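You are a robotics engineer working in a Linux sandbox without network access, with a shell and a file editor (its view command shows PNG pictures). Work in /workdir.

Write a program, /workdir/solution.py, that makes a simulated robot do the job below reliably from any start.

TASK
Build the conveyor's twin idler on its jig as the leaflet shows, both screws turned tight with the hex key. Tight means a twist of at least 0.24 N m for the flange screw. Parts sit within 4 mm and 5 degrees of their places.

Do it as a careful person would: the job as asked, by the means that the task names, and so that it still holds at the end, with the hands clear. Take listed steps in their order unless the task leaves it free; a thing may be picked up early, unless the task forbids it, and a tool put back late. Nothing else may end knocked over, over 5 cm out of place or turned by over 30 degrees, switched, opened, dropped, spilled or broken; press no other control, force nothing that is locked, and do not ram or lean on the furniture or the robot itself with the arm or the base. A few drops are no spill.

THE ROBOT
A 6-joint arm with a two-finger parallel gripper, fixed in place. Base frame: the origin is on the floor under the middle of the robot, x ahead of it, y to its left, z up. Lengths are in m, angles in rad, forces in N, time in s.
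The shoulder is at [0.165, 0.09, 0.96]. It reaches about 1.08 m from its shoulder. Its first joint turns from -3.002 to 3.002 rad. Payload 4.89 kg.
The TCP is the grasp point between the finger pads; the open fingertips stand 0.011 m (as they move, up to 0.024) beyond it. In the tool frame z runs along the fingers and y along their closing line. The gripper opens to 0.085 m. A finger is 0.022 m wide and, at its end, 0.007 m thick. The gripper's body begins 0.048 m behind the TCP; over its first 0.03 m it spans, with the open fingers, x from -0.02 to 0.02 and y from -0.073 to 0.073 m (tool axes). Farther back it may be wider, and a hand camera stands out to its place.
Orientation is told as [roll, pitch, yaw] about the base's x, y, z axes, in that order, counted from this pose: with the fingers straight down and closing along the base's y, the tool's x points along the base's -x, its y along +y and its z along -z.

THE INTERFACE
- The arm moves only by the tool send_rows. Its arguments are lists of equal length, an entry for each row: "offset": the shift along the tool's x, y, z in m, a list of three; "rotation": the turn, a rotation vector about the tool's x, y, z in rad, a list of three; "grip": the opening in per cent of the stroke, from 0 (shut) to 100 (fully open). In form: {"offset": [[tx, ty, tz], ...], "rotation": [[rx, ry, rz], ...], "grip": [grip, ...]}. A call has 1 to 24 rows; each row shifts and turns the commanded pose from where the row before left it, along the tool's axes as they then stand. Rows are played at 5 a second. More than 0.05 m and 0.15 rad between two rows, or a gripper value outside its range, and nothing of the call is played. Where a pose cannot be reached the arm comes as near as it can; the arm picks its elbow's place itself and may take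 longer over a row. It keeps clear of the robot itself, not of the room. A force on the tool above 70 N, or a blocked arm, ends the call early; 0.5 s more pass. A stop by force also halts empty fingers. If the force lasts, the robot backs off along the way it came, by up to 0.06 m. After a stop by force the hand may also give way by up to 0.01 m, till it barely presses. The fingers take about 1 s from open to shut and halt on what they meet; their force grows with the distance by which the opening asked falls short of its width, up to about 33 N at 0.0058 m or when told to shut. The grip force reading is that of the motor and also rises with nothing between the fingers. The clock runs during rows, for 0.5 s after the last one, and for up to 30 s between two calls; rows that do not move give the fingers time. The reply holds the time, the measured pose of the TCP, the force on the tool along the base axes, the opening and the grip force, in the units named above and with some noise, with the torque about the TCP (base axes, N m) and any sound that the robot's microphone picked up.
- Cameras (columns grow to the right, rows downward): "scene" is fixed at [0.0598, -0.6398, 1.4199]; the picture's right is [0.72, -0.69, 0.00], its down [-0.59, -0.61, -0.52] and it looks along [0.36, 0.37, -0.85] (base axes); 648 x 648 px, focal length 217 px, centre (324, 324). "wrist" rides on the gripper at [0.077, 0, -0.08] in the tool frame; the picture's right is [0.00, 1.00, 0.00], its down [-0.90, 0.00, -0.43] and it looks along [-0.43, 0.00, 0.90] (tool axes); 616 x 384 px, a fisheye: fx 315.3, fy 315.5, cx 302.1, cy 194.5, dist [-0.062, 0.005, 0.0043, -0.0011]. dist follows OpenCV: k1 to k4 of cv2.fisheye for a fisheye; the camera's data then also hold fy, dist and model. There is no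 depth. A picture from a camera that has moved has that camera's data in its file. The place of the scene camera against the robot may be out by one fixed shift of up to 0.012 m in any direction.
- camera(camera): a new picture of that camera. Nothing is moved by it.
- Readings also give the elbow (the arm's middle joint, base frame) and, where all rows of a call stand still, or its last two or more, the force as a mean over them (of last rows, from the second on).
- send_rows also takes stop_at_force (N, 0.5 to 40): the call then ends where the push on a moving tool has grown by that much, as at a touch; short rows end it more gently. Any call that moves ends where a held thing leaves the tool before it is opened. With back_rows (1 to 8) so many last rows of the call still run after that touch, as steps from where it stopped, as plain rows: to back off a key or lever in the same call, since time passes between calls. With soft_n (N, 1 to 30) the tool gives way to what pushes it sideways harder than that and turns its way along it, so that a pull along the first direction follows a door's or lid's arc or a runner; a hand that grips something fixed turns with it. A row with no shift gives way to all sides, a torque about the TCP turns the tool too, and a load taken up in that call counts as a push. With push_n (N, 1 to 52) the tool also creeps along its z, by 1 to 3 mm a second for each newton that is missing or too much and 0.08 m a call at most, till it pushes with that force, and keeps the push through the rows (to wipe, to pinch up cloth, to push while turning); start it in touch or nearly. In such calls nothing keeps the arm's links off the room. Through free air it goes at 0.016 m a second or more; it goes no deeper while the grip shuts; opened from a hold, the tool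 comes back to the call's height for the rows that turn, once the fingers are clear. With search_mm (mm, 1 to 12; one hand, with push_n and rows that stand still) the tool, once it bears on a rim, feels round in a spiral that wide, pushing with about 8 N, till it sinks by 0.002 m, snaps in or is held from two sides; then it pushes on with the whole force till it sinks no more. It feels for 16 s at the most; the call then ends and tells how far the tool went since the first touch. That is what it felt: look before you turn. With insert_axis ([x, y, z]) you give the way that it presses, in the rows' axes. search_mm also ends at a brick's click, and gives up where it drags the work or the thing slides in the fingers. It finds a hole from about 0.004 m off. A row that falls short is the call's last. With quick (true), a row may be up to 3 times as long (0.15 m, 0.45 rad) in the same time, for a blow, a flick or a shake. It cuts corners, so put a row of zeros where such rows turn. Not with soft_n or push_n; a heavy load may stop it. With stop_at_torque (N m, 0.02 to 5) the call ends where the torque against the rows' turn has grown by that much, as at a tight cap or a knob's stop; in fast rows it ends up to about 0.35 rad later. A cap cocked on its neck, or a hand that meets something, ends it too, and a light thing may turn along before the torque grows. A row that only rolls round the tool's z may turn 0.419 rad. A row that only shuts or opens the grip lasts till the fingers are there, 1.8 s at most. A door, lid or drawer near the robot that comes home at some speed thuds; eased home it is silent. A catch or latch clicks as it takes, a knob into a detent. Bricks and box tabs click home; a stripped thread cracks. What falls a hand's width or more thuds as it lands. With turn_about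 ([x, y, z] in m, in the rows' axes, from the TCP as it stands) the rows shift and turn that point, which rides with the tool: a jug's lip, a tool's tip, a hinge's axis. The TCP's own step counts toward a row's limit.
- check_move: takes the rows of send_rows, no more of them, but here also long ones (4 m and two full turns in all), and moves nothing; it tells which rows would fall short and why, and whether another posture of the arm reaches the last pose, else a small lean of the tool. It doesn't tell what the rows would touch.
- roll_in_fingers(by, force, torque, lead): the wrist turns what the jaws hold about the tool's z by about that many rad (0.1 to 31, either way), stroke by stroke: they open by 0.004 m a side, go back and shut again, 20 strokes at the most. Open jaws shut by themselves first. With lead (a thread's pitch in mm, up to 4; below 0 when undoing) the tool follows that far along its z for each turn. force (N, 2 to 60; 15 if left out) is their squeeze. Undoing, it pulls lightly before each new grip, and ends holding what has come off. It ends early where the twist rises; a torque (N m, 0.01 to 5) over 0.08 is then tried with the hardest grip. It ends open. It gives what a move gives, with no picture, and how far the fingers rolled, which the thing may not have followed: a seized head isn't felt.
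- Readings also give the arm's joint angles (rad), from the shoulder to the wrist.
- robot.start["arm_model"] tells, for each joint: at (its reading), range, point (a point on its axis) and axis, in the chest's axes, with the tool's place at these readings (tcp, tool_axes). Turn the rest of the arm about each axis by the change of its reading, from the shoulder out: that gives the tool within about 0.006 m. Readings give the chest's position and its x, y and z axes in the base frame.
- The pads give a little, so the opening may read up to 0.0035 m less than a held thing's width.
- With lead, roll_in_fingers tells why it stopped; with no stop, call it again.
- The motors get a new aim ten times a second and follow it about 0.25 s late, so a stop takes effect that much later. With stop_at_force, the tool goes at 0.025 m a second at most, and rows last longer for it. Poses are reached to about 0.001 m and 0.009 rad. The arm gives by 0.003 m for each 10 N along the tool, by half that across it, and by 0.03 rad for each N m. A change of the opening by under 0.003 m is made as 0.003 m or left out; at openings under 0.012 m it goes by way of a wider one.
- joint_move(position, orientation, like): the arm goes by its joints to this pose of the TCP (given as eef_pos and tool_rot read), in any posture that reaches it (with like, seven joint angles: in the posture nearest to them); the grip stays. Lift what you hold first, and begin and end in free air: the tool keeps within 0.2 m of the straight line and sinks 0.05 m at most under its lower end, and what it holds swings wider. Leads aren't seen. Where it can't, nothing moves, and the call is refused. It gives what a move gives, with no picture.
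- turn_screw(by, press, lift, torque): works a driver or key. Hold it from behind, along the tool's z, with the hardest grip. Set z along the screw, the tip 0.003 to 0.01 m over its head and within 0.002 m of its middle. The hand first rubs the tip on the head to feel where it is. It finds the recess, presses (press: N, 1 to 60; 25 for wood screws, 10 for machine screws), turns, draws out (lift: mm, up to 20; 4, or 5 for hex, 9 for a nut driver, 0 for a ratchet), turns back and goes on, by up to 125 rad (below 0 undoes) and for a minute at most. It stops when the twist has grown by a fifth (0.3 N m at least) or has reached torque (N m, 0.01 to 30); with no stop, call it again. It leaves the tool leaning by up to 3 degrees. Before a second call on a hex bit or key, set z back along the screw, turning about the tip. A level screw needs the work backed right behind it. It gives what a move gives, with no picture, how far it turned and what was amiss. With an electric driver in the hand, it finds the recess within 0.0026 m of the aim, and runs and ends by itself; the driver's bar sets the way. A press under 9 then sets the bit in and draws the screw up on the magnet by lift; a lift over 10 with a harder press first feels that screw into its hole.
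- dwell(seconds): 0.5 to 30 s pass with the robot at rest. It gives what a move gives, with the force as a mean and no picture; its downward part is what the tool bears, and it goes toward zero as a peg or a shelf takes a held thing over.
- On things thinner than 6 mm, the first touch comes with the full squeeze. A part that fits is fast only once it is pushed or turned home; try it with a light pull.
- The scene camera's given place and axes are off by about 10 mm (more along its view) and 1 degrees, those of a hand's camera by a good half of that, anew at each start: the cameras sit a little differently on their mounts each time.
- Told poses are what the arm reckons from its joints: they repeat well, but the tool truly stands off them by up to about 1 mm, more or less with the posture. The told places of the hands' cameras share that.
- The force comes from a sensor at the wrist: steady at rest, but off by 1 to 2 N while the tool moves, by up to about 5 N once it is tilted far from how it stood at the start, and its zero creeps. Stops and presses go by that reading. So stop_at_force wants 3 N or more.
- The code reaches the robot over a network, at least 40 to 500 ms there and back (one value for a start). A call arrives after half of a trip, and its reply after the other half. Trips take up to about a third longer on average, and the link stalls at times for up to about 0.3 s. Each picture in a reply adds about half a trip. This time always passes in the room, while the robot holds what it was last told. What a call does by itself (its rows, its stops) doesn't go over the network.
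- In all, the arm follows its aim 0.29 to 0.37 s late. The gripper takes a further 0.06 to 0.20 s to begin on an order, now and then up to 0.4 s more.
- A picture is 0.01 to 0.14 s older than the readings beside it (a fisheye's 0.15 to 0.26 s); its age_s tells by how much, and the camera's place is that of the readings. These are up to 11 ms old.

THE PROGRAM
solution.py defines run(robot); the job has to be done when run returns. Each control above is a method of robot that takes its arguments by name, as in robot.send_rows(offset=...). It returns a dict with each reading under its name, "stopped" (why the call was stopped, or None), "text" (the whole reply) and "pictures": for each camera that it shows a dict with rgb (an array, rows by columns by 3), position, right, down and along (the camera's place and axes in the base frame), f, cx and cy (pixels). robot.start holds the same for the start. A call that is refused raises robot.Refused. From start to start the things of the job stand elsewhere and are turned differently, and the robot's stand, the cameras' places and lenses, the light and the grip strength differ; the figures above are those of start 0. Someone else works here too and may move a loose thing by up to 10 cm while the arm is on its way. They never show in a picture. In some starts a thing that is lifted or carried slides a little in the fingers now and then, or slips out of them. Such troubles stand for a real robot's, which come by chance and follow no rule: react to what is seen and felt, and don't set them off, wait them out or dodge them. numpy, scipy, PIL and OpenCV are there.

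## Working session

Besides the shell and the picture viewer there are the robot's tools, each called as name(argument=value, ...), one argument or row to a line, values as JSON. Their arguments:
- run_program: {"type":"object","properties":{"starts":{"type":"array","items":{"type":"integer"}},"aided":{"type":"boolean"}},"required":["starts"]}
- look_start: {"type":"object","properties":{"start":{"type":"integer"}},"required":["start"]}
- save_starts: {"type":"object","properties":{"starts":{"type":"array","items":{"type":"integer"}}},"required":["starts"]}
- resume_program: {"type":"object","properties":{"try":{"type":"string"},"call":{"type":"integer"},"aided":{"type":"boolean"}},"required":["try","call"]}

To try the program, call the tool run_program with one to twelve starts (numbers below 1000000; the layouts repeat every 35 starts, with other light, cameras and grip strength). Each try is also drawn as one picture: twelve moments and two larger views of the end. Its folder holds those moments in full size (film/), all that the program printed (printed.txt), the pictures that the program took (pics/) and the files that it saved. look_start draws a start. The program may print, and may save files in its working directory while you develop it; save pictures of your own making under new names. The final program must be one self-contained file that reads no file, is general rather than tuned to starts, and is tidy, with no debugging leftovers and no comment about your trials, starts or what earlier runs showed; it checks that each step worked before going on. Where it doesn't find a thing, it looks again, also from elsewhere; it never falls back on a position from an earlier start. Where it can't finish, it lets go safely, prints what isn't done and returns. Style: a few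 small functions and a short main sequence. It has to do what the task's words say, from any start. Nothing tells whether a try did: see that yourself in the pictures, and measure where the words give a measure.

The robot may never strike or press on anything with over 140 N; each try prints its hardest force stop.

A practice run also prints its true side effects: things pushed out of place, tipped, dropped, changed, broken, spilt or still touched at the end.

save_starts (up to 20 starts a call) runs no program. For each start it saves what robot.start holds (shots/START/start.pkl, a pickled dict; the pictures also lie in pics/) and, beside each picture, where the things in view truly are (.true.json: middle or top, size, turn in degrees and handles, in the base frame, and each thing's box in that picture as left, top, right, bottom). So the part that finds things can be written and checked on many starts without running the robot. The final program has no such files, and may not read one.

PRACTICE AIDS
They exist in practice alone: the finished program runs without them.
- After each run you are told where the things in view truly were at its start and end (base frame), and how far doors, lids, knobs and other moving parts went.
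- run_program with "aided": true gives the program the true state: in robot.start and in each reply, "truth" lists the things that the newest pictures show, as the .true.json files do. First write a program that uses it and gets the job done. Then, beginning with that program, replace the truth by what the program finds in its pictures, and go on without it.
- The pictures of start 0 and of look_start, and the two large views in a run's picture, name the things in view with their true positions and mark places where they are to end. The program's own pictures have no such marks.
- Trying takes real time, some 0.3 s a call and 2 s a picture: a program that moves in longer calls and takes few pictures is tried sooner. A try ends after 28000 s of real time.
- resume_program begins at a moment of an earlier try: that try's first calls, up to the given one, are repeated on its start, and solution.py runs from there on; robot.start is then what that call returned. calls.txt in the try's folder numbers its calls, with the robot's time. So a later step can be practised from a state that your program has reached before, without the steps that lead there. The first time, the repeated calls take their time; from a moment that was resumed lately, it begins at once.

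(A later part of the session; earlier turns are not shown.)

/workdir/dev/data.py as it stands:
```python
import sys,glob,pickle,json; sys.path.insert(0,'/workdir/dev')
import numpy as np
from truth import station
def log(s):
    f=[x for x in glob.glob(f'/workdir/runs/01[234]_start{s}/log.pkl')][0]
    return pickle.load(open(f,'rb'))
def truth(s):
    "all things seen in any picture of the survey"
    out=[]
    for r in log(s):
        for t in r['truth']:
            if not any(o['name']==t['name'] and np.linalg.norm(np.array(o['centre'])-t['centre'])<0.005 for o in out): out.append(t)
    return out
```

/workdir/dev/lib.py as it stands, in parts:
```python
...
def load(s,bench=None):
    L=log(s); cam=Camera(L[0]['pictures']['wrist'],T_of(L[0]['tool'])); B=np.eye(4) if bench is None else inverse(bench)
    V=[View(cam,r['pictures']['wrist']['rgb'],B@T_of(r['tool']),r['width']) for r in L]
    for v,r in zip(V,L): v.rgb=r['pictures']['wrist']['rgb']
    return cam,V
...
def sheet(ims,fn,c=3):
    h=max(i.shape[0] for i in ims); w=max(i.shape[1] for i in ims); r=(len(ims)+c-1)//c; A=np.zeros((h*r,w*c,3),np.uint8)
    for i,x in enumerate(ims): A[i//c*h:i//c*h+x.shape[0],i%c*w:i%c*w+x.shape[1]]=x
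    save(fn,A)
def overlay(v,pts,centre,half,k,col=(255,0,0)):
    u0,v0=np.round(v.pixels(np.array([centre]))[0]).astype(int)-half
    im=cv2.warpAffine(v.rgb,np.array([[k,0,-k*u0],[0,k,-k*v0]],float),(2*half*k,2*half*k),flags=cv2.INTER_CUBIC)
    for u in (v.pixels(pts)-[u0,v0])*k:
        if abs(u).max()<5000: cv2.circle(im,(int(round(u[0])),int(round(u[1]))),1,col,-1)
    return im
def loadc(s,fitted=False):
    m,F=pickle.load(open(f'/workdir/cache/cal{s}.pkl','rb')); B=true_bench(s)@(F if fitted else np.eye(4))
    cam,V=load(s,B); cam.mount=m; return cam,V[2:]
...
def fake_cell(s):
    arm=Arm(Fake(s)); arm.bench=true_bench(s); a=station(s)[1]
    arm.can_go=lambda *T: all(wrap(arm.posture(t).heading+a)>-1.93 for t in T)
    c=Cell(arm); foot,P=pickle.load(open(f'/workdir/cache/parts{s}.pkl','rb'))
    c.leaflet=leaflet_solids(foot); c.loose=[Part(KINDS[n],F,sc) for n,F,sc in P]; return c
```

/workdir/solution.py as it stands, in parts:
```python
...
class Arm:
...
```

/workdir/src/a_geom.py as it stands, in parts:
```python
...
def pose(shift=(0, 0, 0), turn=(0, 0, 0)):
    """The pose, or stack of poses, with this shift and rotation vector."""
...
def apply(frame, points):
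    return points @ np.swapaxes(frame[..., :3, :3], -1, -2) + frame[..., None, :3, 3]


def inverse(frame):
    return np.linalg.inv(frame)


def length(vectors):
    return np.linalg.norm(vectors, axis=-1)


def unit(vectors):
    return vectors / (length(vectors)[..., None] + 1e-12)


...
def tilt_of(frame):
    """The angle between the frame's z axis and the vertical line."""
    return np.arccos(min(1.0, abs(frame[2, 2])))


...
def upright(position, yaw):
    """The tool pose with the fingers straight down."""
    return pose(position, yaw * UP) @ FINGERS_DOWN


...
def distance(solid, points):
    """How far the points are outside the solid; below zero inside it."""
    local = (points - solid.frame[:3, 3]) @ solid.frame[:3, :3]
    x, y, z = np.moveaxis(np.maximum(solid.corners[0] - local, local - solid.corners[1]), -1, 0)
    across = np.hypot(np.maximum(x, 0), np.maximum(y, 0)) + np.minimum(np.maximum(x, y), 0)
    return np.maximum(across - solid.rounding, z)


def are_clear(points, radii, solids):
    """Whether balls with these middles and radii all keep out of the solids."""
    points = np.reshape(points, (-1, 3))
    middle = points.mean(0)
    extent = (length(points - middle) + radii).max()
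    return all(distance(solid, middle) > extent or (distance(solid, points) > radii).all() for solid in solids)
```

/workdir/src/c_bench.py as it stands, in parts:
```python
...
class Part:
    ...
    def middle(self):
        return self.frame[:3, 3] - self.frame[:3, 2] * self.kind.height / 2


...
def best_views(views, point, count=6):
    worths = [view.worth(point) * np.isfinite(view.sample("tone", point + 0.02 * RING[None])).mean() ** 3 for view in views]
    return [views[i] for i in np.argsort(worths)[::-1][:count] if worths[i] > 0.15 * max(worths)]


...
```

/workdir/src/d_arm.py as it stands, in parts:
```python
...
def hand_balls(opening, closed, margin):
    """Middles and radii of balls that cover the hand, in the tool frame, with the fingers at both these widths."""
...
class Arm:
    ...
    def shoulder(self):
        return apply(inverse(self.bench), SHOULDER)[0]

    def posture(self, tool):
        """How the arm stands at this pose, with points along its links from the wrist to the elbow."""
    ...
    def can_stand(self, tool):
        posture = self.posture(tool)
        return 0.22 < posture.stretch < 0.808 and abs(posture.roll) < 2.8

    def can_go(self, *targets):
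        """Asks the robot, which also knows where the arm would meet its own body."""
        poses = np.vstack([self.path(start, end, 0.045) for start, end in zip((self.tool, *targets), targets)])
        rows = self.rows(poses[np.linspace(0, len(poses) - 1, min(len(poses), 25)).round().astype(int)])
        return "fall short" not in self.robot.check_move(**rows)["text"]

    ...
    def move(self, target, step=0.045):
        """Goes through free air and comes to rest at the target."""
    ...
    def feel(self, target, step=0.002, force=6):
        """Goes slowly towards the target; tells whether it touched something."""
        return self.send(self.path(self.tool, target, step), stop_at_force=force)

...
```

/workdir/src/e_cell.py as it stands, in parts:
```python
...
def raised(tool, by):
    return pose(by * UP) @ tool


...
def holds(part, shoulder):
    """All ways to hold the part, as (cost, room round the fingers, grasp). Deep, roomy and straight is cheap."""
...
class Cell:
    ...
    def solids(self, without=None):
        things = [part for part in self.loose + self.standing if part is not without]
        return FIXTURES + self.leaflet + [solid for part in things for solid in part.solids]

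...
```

```bash
cd /workdir/dev; cat > t_plan2.py <<'E'
from lib import *
from collections import Counter
def why(c,p):
    C=Counter()
    for cost,m,g in holds(p,c.arm.shoulder):
        if m>0.001: continue
        T=g.tool; po=c.arm.posture(T); pitch=round(np.degrees(tilt_of(inverse(T)@p.frame)))
        if not c.arm.can_stand(T): C['reach']+=1; continue
        pts,r=hand_balls(g.opening,p.kind.width+0.001,m); S=c.solids()
        bad=[i for i,s in enumerate(S) if not are_clear(apply(T,pts),r,[s])]
        bl=[i for i,s in enumerate(S) if not are_clear(po.links,0.055,[s])]
        nm=lambda i:str((apply(S[i].frame,S[i].corners).mean(0)).round(2))
        if bad: j=np.argmin(distance(S[bad[0]],apply(T,pts))-r); C[f'p{pitch} hand{(pts[j]).round(2)} '+nm(bad[0])]+=1
        elif bl: C[f'p{pitch} link '+nm(bl[0])+f'{distance(S[bl[0]],po.links).min():.2f}']+=1
        else: C[f'p{pitch} wayout']+=1
    for k,v in C.most_common(12): print('   ',k,v)
ims=[]
for s,at in ((14,(0.1,-0.038)),(15,(-0.081,0)),(15,(0.33,-0.142)),(24,(0.313,-0.156)),(29,(0.241,-0.259))):
    c=fake_cell(s); p=min(c.loose,key=lambda p:length(p.middle[:2]-at)); c.loose=[p]; print(s,p.kind.name,c.arm.shoulder.round(2)); why(c,p)
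    cam,V=loadc(s); v=best_views(V,p.middle)[0]; ims.append(overlay(v,apply(p.frame,p.kind.points),p.middle,100,2))
sheet(ims,'look.png',3)
E
python t_plan2.py
```

```text
14 bearing block [-0.42  0.64  0.24]
    reach 68
    p52 hand[ 0.1  -0.02 -0.06] [ 0.   0.  -0.5] 4
    p34 hand[-0.   -0.   -0.12] [0.04 0.   0.06] 4
    p26 hand[-0.   -0.   -0.12] [0.04 0.   0.06] 4
    p17 hand[-0.   -0.   -0.12] [0.04 0.   0.06] 4
    p0 hand[ 0.06 -0.02 -0.08] [0.04 0.   0.06] 4
    p9 hand[ 0.08 -0.02 -0.06] [0.04 0.   0.06] 3
    p43 hand[ 0.1  -0.02 -0.06] [0. 0. 0.] 2
    p43 hand[-0.   -0.   -0.12] [0.04 0.   0.06] 2
    p9 hand[-0.   -0.   -0.12] [0.04 0.   0.06] 2
    p9 hand[ 0.06 -0.02 -0.06] [0.04 0.   0.06] 2
    p17 hand[ 0.08 -0.02 -0.06] [0.04 0.   0.06] 2
15 bearing block [-0.42  0.59  0.24]
    reach 52
    p52 hand[ 0.1   0.02 -0.06] [ 0.   0.  -0.5] 4
    p43 hand[ 0.1  -0.02 -0.08] [-0.18  0.12  0.02] 4
    p34 hand[ 0.1  -0.02 -0.06] [-0.18  0.12  0.02] 4
    p26 hand[-0.02  0.04 -0.02] [-0.04  0.    0.06] 3
    p9 hand[-0.02  0.04 -0.07] [-0.04  0.    0.06] 3
    p34 hand[-0.01  0.03  0.02] [0.   0.   0.01] 3
    p17 hand[-0.01  0.02  0.02] [0.   0.   0.01] 2
    p17 hand[-0.02  0.04 -0.02] [-0.04  0.    0.06] 2
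    p0 hand[-0.01  0.03  0.02] [0.   0.   0.01] 2
    p0 hand[-0.01  0.04 -0.05] [-0.04  0.    0.06] 2
    p9 hand[-0.01  0.03  0.02] [0.   0.   0.01] 2
15 pulley [-0.42  0.59  0.24]
    reach 1212
    p52 hand[ 0.1  -0.02 -0.06] [ 0.   0.  -0.5] 16
    p43 hand[ 0.1  -0.02 -0.06] [0.19 0.   0.  ] 9
    p43 link [-0.04  0.    0.06]0.04 3
    p52 link [-0.04  0.    0.06]0.03 3
    p43 hand[ 0.1  -0.02 -0.06] [ 0.   0.  -0.5] 3
    p43 link [-0.04  0.    0.06]0.05 1
    p52 link [-0.04  0.    0.06]0.04 1
24 short spacer [-0.28  0.7   0.24]
    reach 906
    p52 hand[ 0.1  -0.02 -0.06] [ 0.   0.  -0.5] 9
    p43 hand[ 0.1  -0.02 -0.06] [0.19 0.   0.  ] 6
    p43 hand[ 0.1  -0.02 -0.06] [ 0.   0.  -0.5] 3
    p52 hand[ 0.1   0.02 -0.06] [ 0.   0.  -0.5] 3
    p43 link [-0.04  0.    0.06]0.05 2
    p52 link [-0.04  0.    0.06]0.01 2
    p43 hand[ 0.1   0.02 -0.06] [0.19 0.   0.  ] 2
    p43 hand[-0.01 -0.02  0.02] [ 0.   0.  -0.5] 1
    p52 hand[-0.01 -0.02  0.02] [ 0.   0.  -0.5] 1
    p43 hand[ 0.1   0.02 -0.06] [ 0.   0.  -0.5] 1
29 pulley [-0.32  0.59  0.24]
    reach 1136
    p52 hand[ 0.1  -0.02 -0.06] [ 0.   0.  -0.5] 24
    p43 hand[-0.02  0.07 -0.1 ] [-0.05 -0.32  0.09] 6
    p43 hand[ 0.1  -0.02 -0.06] [ 0.   0.  -0.5] 6
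    p43 hand[ 0.02  0.07 -0.05] [-0.05 -0.32  0.09] 4
    p26 hand[-0.02  0.07 -0.09] [-0.05 -0.32  0.09] 4
    p34 hand[-0.02  0.07 -0.1 ] [-0.05 -0.32  0.09] 4
    p52 hand[-0.02  0.07 -0.09] [-0.05 -0.32  0.09] 4
    p52 hand[-0.02  0.07 -0.1 ] [-0.05 -0.32  0.09] 4
    p34 hand[ 0.02 -0.07 -0.05] [-0.05 -0.32  0.09] 4
    p34 hand[ 0.02 -0.07 -0.06] [-0.05 -0.32  0.09] 4
    p26 hand[ 0.02 -0.07 -0.07] [-0.05 -0.32  0.09] 4
```

View /workdir/pics/look.png

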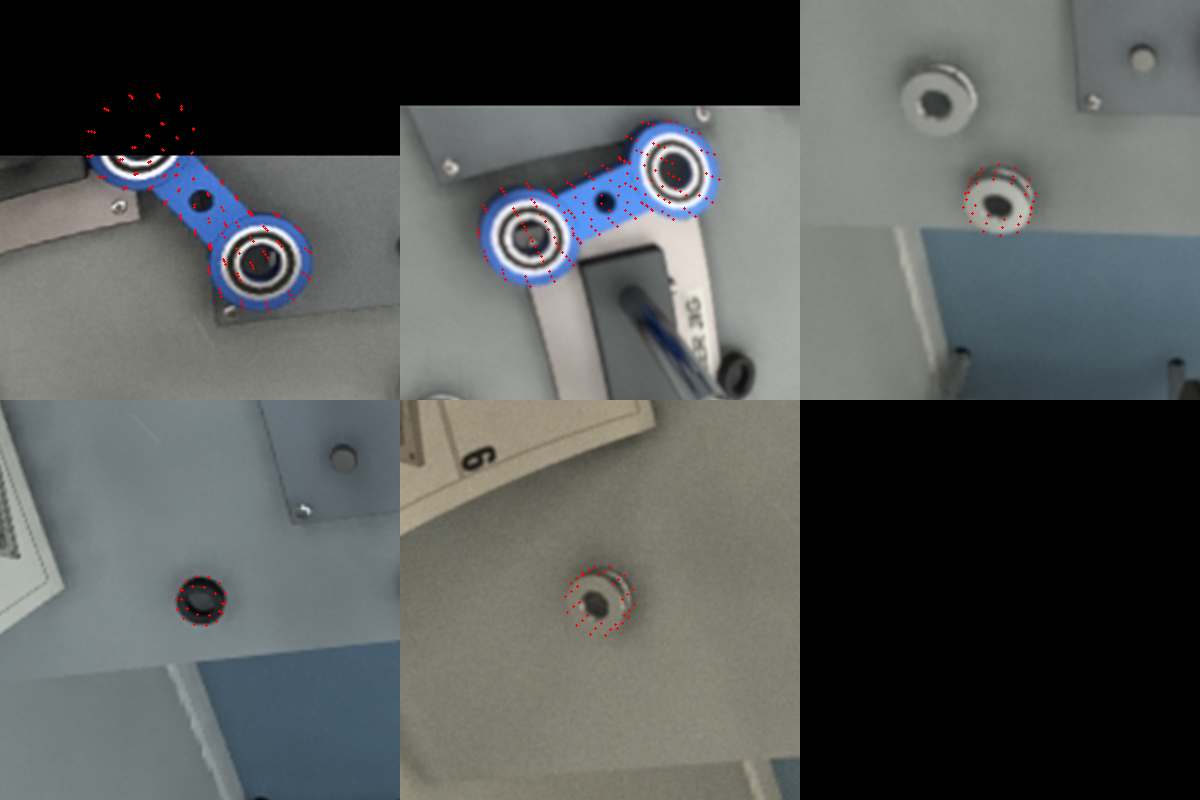

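```bash
cd /workdir; cat > dev/x6_body.py <<'E'

def run(robot):
    arm=Arm(robot); g=[x for x in robot.start['truth'] if x['name']=='guard pin'][0]
    a=np.radians(g['yaw']+180); arm.bench=pose([*g['centre'][:2],0.72],a*UP)@pose((-0.115,-0.135,0))
    arm.opening=0.03
    for yaw,pitch,roll in ((-np.pi/2,0.7,0),(-np.pi/2,0.8,0),(-np.pi/2,0.95,0),(-np.pi/2,1.1,0),(-np.pi/2,0.95,0.35),(-np.pi/2,0.95,-0.35)):
        for sgn in (1,-1):
            T=upright((-0.47,-0.08,0.11),yaw)@pose(turn=(0,sgn*pitch,0))@pose(turn=(0,0,roll))
            if T[2,0]<0: break
        if not arm.can_stand(T): print('no',arm.posture(T)[:3]); continue
        arm.move(T); t=arm.feel(raised(T,-0.11),0.002,4); arm.reply=robot.dwell(seconds=0.5); M=arm.tool
        F=np.array(arm.reply['mean force'])
        print(pitch,roll,t,'down dir in tool',(-M[2,:3]).round(3),'support',M[2,3].round(4),F.round(1),(M[:3,:3].T@inverse(arm.bench)[:3,:3]@arm.reply['torque']).round(2),'links',arm.posture(M).links[:,2].min().round(3))
        if pitch==0.95 and roll==0: robot.camera(camera='scene')
        arm.move(T)
E
cat src/*.py dev/x6_body.py > solution.py
```

```text
(no output)
```

run_program(
  starts=[3],
  aided=true,
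)

```text
start 3: the program ran to its end; ended at 86 s after 31 calls; force stops 0; side effects: none; picture: runs/016_start3/film.png
truly, at the start (base frame, m): bearing block middle [0.196, -0.512, 0.732], turned 87.0 degrees; belt pulley middle [0.679, -0.436, 0.726], turned -66.0 degrees; belt pulley middle [0.336, -0.566, 0.732], turned 168.0 degrees; short spacer middle [0.792, -0.683, 0.724], turned 70.0 degrees; short spacer middle [0.776, -0.496, 0.724], turned 93.0 degrees; belt pulley middle [0.399, -0.436, 0.726], turned 140.0 degrees; belt pulley middle [0.535, -0.426, 0.726], turned -99.0 degrees; long spacer middle [0.792, -0.569, 0.73], turned -111.0 degrees; long spacer middle [0.522, -0.666, 0.73], turned 123.0 degrees; belt pulley middle [0.642, -0.567, 0.732], turned -70.0 degrees; belt pulley middle [0.501, -0.496, 0.726], turned -26.0 degrees; bearing block middle [0.407, -0.683, 0.73], turned -114.0 degrees; guard pin middle [0.59, -0.453, 0.774], turned -180.0 degrees; flange screw middle [0.335, -0.468, 0.754], turned -180.0 degrees; flange screw middle [0.295, -0.468, 0.754], turned -180.0 degrees; t-handle hex key middle [0.245, -0.468, 0.776], turned -90.0 degrees
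truly, at the end (base frame, m): bearing block middle [0.196, -0.512, 0.732], turned 87.0 degrees; belt pulley middle [0.679, -0.436, 0.726], turned -66.0 degrees; belt pulley middle [0.336, -0.566, 0.732], turned 168.0 degrees; short spacer middle [0.792, -0.683, 0.724], turned 70.0 degrees; short spacer middle [0.776, -0.496, 0.724], turned 93.0 degrees; belt pulley middle [0.399, -0.436, 0.726], turned 140.0 degrees; belt pulley middle [0.535, -0.426, 0.726], turned -99.0 degrees; long spacer middle [0.792, -0.569, 0.73], turned -111.0 degrees; long spacer middle [0.522, -0.666, 0.73], turned 123.0 degrees; belt pulley middle [0.642, -0.567, 0.732], turned -70.0 degrees; belt pulley middle [0.501, -0.496, 0.726], turned -26.0 degrees; bearing block middle [0.407, -0.683, 0.73], turned -114.0 degrees; guard pin middle [0.59, -0.453, 0.774], turned -180.0 degrees; flange screw middle [0.335, -0.468, 0.754], turned -180.0 degrees; flange screw middle [0.295, -0.468, 0.754], turned -180.0 degrees; teal plug middle [-0.07, -0.649, 0.727], turned 89.0 degrees
0.7 0 True down dir in tool [ 0.646 -0.002  0.764] support 0.0251 [-1.   0.9  1.8] [-0.16  0.08 -0.05] links 0.148
0.8 0 True down dir in tool [0.716 0.001 0.698] support 0.0246 [-1.4  1.1  1.5] [-0.23  0.08 -0.06] links 0.125
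0.95 0 True down dir in tool [0.813 0.005 0.582] support 0.0228 [-1.9  0.6  1.3] [-0.28  0.09 -0.05] links 0.084
1.1 0 True down dir in tool [ 0.893 -0.001  0.449] support 0.0585 [-2.4  1.4  1.6] [-0.35  0.18 -0.05] links 0.08
0.95 0.35 True down dir in tool [ 0.764 -0.278  0.583] support 0.028 [-1.9  0.8  2.1] [-0.17  0.28 -0.07] links 0.09
0.95 -0.35 True down dir in tool [0.765 0.274 0.583] support 0.028 [-2.1  1.3  2.2] [-0.34  0.06 -0.06] links 0.09
```

```bash
cd /workdir; ls runs/016_start3/pics runs/016_start3/film; cat runs/016_start3/calls.txt | cut -c1-200 | sed -n 12,24p
```

```text
runs/016_start3/film:
00_0s.png
01_9s.png
02_23s.png
03_29s.png
04_37s.png
05_42s.png
06_51s.png
07_57s.png
08_64s.png
09_70s.png
10_84s.png
11_86s.png

runs/016_start3/pics:
000_scene.json
000_scene.png
000_wrist.json
000_wrist.png
021_scene.json
021_scene.png
12 36.6 s send_rows
13 41.9 s send_rows
14 43.0 s dwell
15 43.0 s camera
16 44.4 s send_rows
17 45.6 s send_rows
18 51.1 s send_rows
19 54.7 s send_rows
20 55.8 s dwell
21 57.0 s send_rows
22 58.5 s send_rows
23 64.0 s send_rows
24 68.6 s send_rows
```

View /workdir/runs/016_start3/film.png

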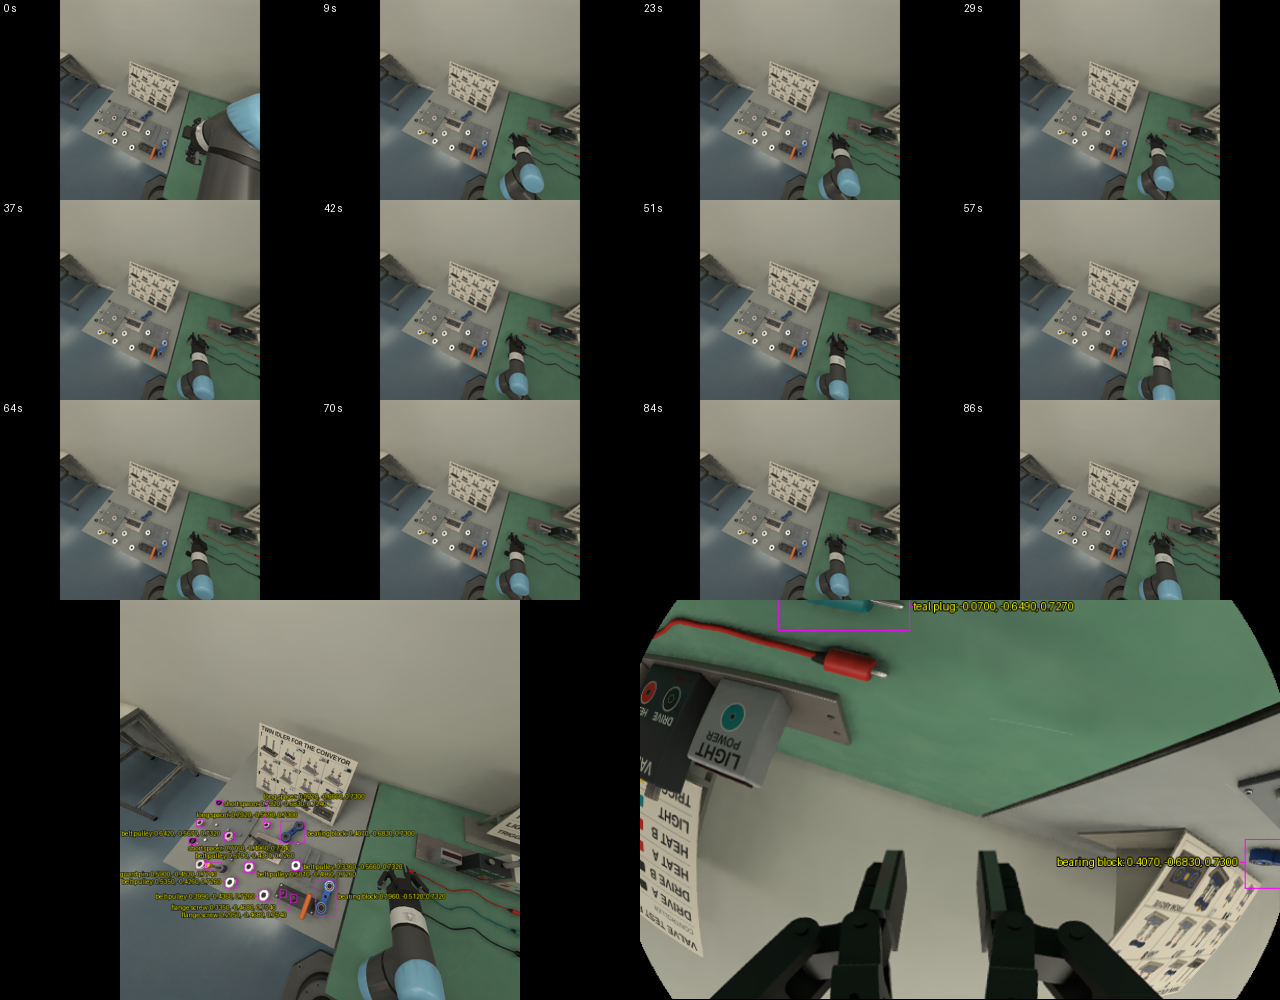

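```bash
cd /workdir; python - <<'E'
import cv2,numpy as np
ims=[]
for f,(x,y) in (('runs/016_start3/pics/000_scene.png',(440,470)),('runs/016_start3/pics/021_scene.png',(450,490)),('runs/016_start3/film/08_64s.png',None)):
    im=cv2.imread(f); 
    if (0): pass
    ims.append(im)
E
python - <<'E'
import cv2,numpy as np
a=cv2.imread('/workdir/runs/016_start3/pics/000_scene.png')[360:560,340:540]; b=cv2.imread('/workdir/runs/016_start3/pics/021_scene.png')[420:620,360:560]
im=np.hstack([cv2.resize(x,None,fx=3,fy=3,interpolation=cv2.INTER_CUBIC) for x in (a,b)]); cv2.imwrite('/workdir/pics/crop.png',(255*(im/255)**0.6).astype(np.uint8))
E
```

```text
Traceback (most recent call last):
  File "<stdin>", line 3, in <module>
TypeError: cannot unpack non-iterable NoneType object
```

View /workdir/pics/crop.png

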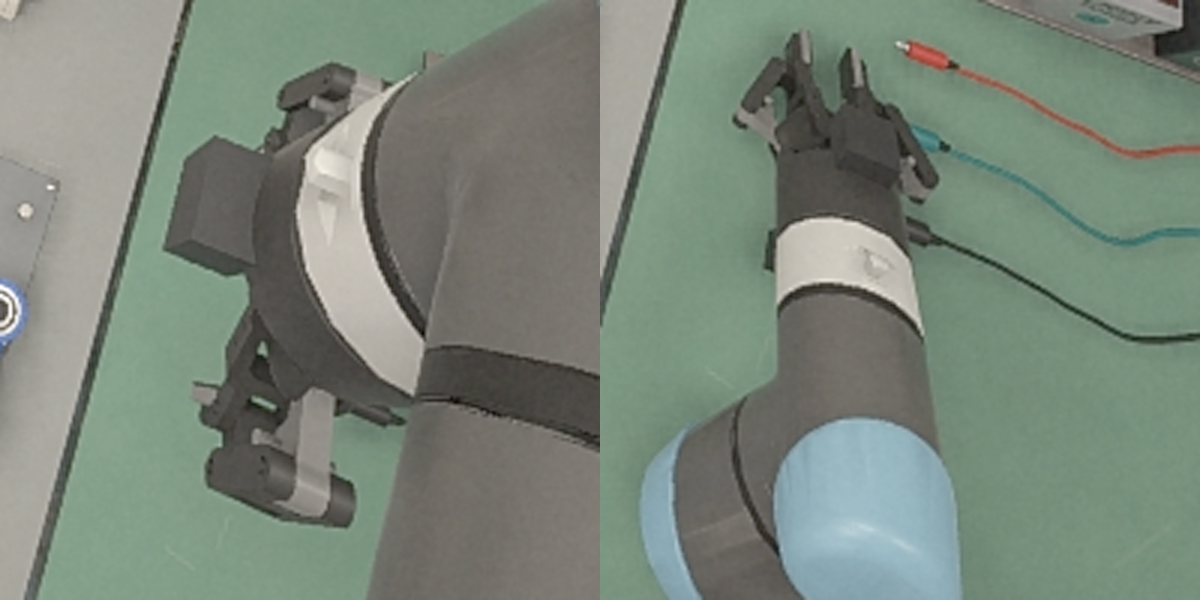

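```bash
cd /workdir; cat > dev/x7_body.py <<'E'

def run(robot):
    import pickle
    arm=Arm(robot); P=robot.start['pictures']['scene']; c=np.array(P['position']); al=np.array(P['along']); print(c,al)
    h=unit(al*[1,1,0]); az=np.arctan2(h[1],h[0]); log=[]
    arm.opening=0.04
    for d in (0.2,0.25,0.3):
        pos=c+h*d-UP*0.2
        if arm.can_go(upright(pos,az+np.pi/2)) or arm.can_go(upright(pos,az-np.pi/2)): break
    print(d)
    for yaw in (az+np.pi/2,az-np.pi/2,az,az+np.pi):
        T=upright(pos,yaw)
        if not arm.can_stand(T) or not arm.can_go(T): print('no'); continue
        arm.move(T); log.append((arm.tool,robot.camera(camera='scene')['pictures']['scene'],arm.reply['width']))
    pickle.dump(log,open('log.pkl','wb'))
E
cat src/*.py dev/x7_body.py > solution.py
```

```text
(no output)
```

run_program(
  starts=[3],
)

```text
start 3: the program ran to its end; ended at 12 s after 10 calls; force stops 0; side effects: none; picture: runs/017_start3/film.png
truly, at the start (base frame, m): bearing block middle [0.196, -0.512, 0.732], turned 87.0 degrees; belt pulley middle [0.679, -0.436, 0.726], turned -66.0 degrees; belt pulley middle [0.336, -0.566, 0.732], turned 168.0 degrees; short spacer middle [0.792, -0.683, 0.724], turned 70.0 degrees; short spacer middle [0.776, -0.496, 0.724], turned 93.0 degrees; belt pulley middle [0.399, -0.436, 0.726], turned 140.0 degrees; belt pulley middle [0.535, -0.426, 0.726], turned -99.0 degrees; long spacer middle [0.792, -0.569, 0.73], turned -111.0 degrees; long spacer middle [0.522, -0.666, 0.73], turned 123.0 degrees; belt pulley middle [0.642, -0.567, 0.732], turned -70.0 degrees; belt pulley middle [0.501, -0.496, 0.726], turned -26.0 degrees; bearing block middle [0.407, -0.683, 0.73], turned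 -114.0 degrees; guard pin middle [0.59, -0.453, 0.774], turned -180.0 degrees; flange screw middle [0.335, -0.468, 0.754], turned -180.0 degrees; flange screw middle [0.295, -0.468, 0.754], turned -180.0 degrees; t-handle hex key middle [0.245, -0.468, 0.776], turned -90.0 degrees
truly, at the end (base frame, m): bearing block middle [0.196, -0.512, 0.732], turned 87.0 degrees; belt pulley middle [0.679, -0.436, 0.726], turned -66.0 degrees; belt pulley middle [0.336, -0.566, 0.732], turned 168.0 degrees; short spacer middle [0.792, -0.683, 0.724], turned 70.0 degrees; short spacer middle [0.776, -0.496, 0.724], turned 93.0 degrees; belt pulley middle [0.399, -0.436, 0.726], turned 140.0 degrees; belt pulley middle [0.535, -0.426, 0.726], turned -99.0 degrees; long spacer middle [0.792, -0.569, 0.73], turned -111.0 degrees; long spacer middle [0.522, -0.666, 0.73], turned 123.0 degrees; belt pulley middle [0.642, -0.567, 0.732], turned -70.0 degrees; belt pulley middle [0.501, -0.496, 0.726], turned -26.0 degrees; bearing block middle [0.407, -0.683, 0.73], turned -114.0 degrees; guard pin middle [0.59, -0.453, 0.774], turned -180.0 degrees; flange screw middle [0.335, -0.468, 0.754], turned -180.0 degrees; flange screw middle [0.295, -0.468, 0.754], turned -180.0 degrees
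[ 0.2249 -0.5122  1.4194] [ 0.1817 -0.453  -0.8728]
0.2
no
```

```bash
cd /workdir/dev; cat > t_hand.py <<'E'
from lib import *
L=pickle.load(open('/workdir/runs/017_start3/log.pkl','rb')); ims=[]
for T,P,w in L:
    C=np.eye(4); C[:3]=np.transpose([P[n] for n in ('right','down','along','position')])
    side=(inverse(T)@C)[:3,3]; g=np.arange(-0.12,0.12,0.0004); z=np.arange(-0.2,0.05,0.0004); A,Z=np.meshgrid(g,z)
    ax=0 if abs(side[1])>abs(side[0]) else 1
    X=np.zeros(A.shape+(3,)); X[...,ax]=A; X[...,2]=Z
    q=apply(inverse(C)@T,X); uv=(q[...,:2]/q[...,2:]*P['f']+[P['cx'],P['cy']]).astype(np.float32)
    im=(255*(cv2.remap(P['rgb'],uv,None,cv2.INTER_CUBIC)/255)**0.6).astype(np.uint8)
    im[::50,::4]=(255,0,0); im[::4,::50]=(255,0,0); im[500,:]=im[:,300]=(255,255,0); print(ax,side.round(2),w); ims.append(im)
sheet(ims,'look.png',3)
E
python t_hand.py
```

```text
0 [ 0.   0.2 -0.2] 0.0408
0 [ 0.  -0.2 -0.2] 0.0408
1 [ 0.2 -0.  -0.2] 0.0408
```

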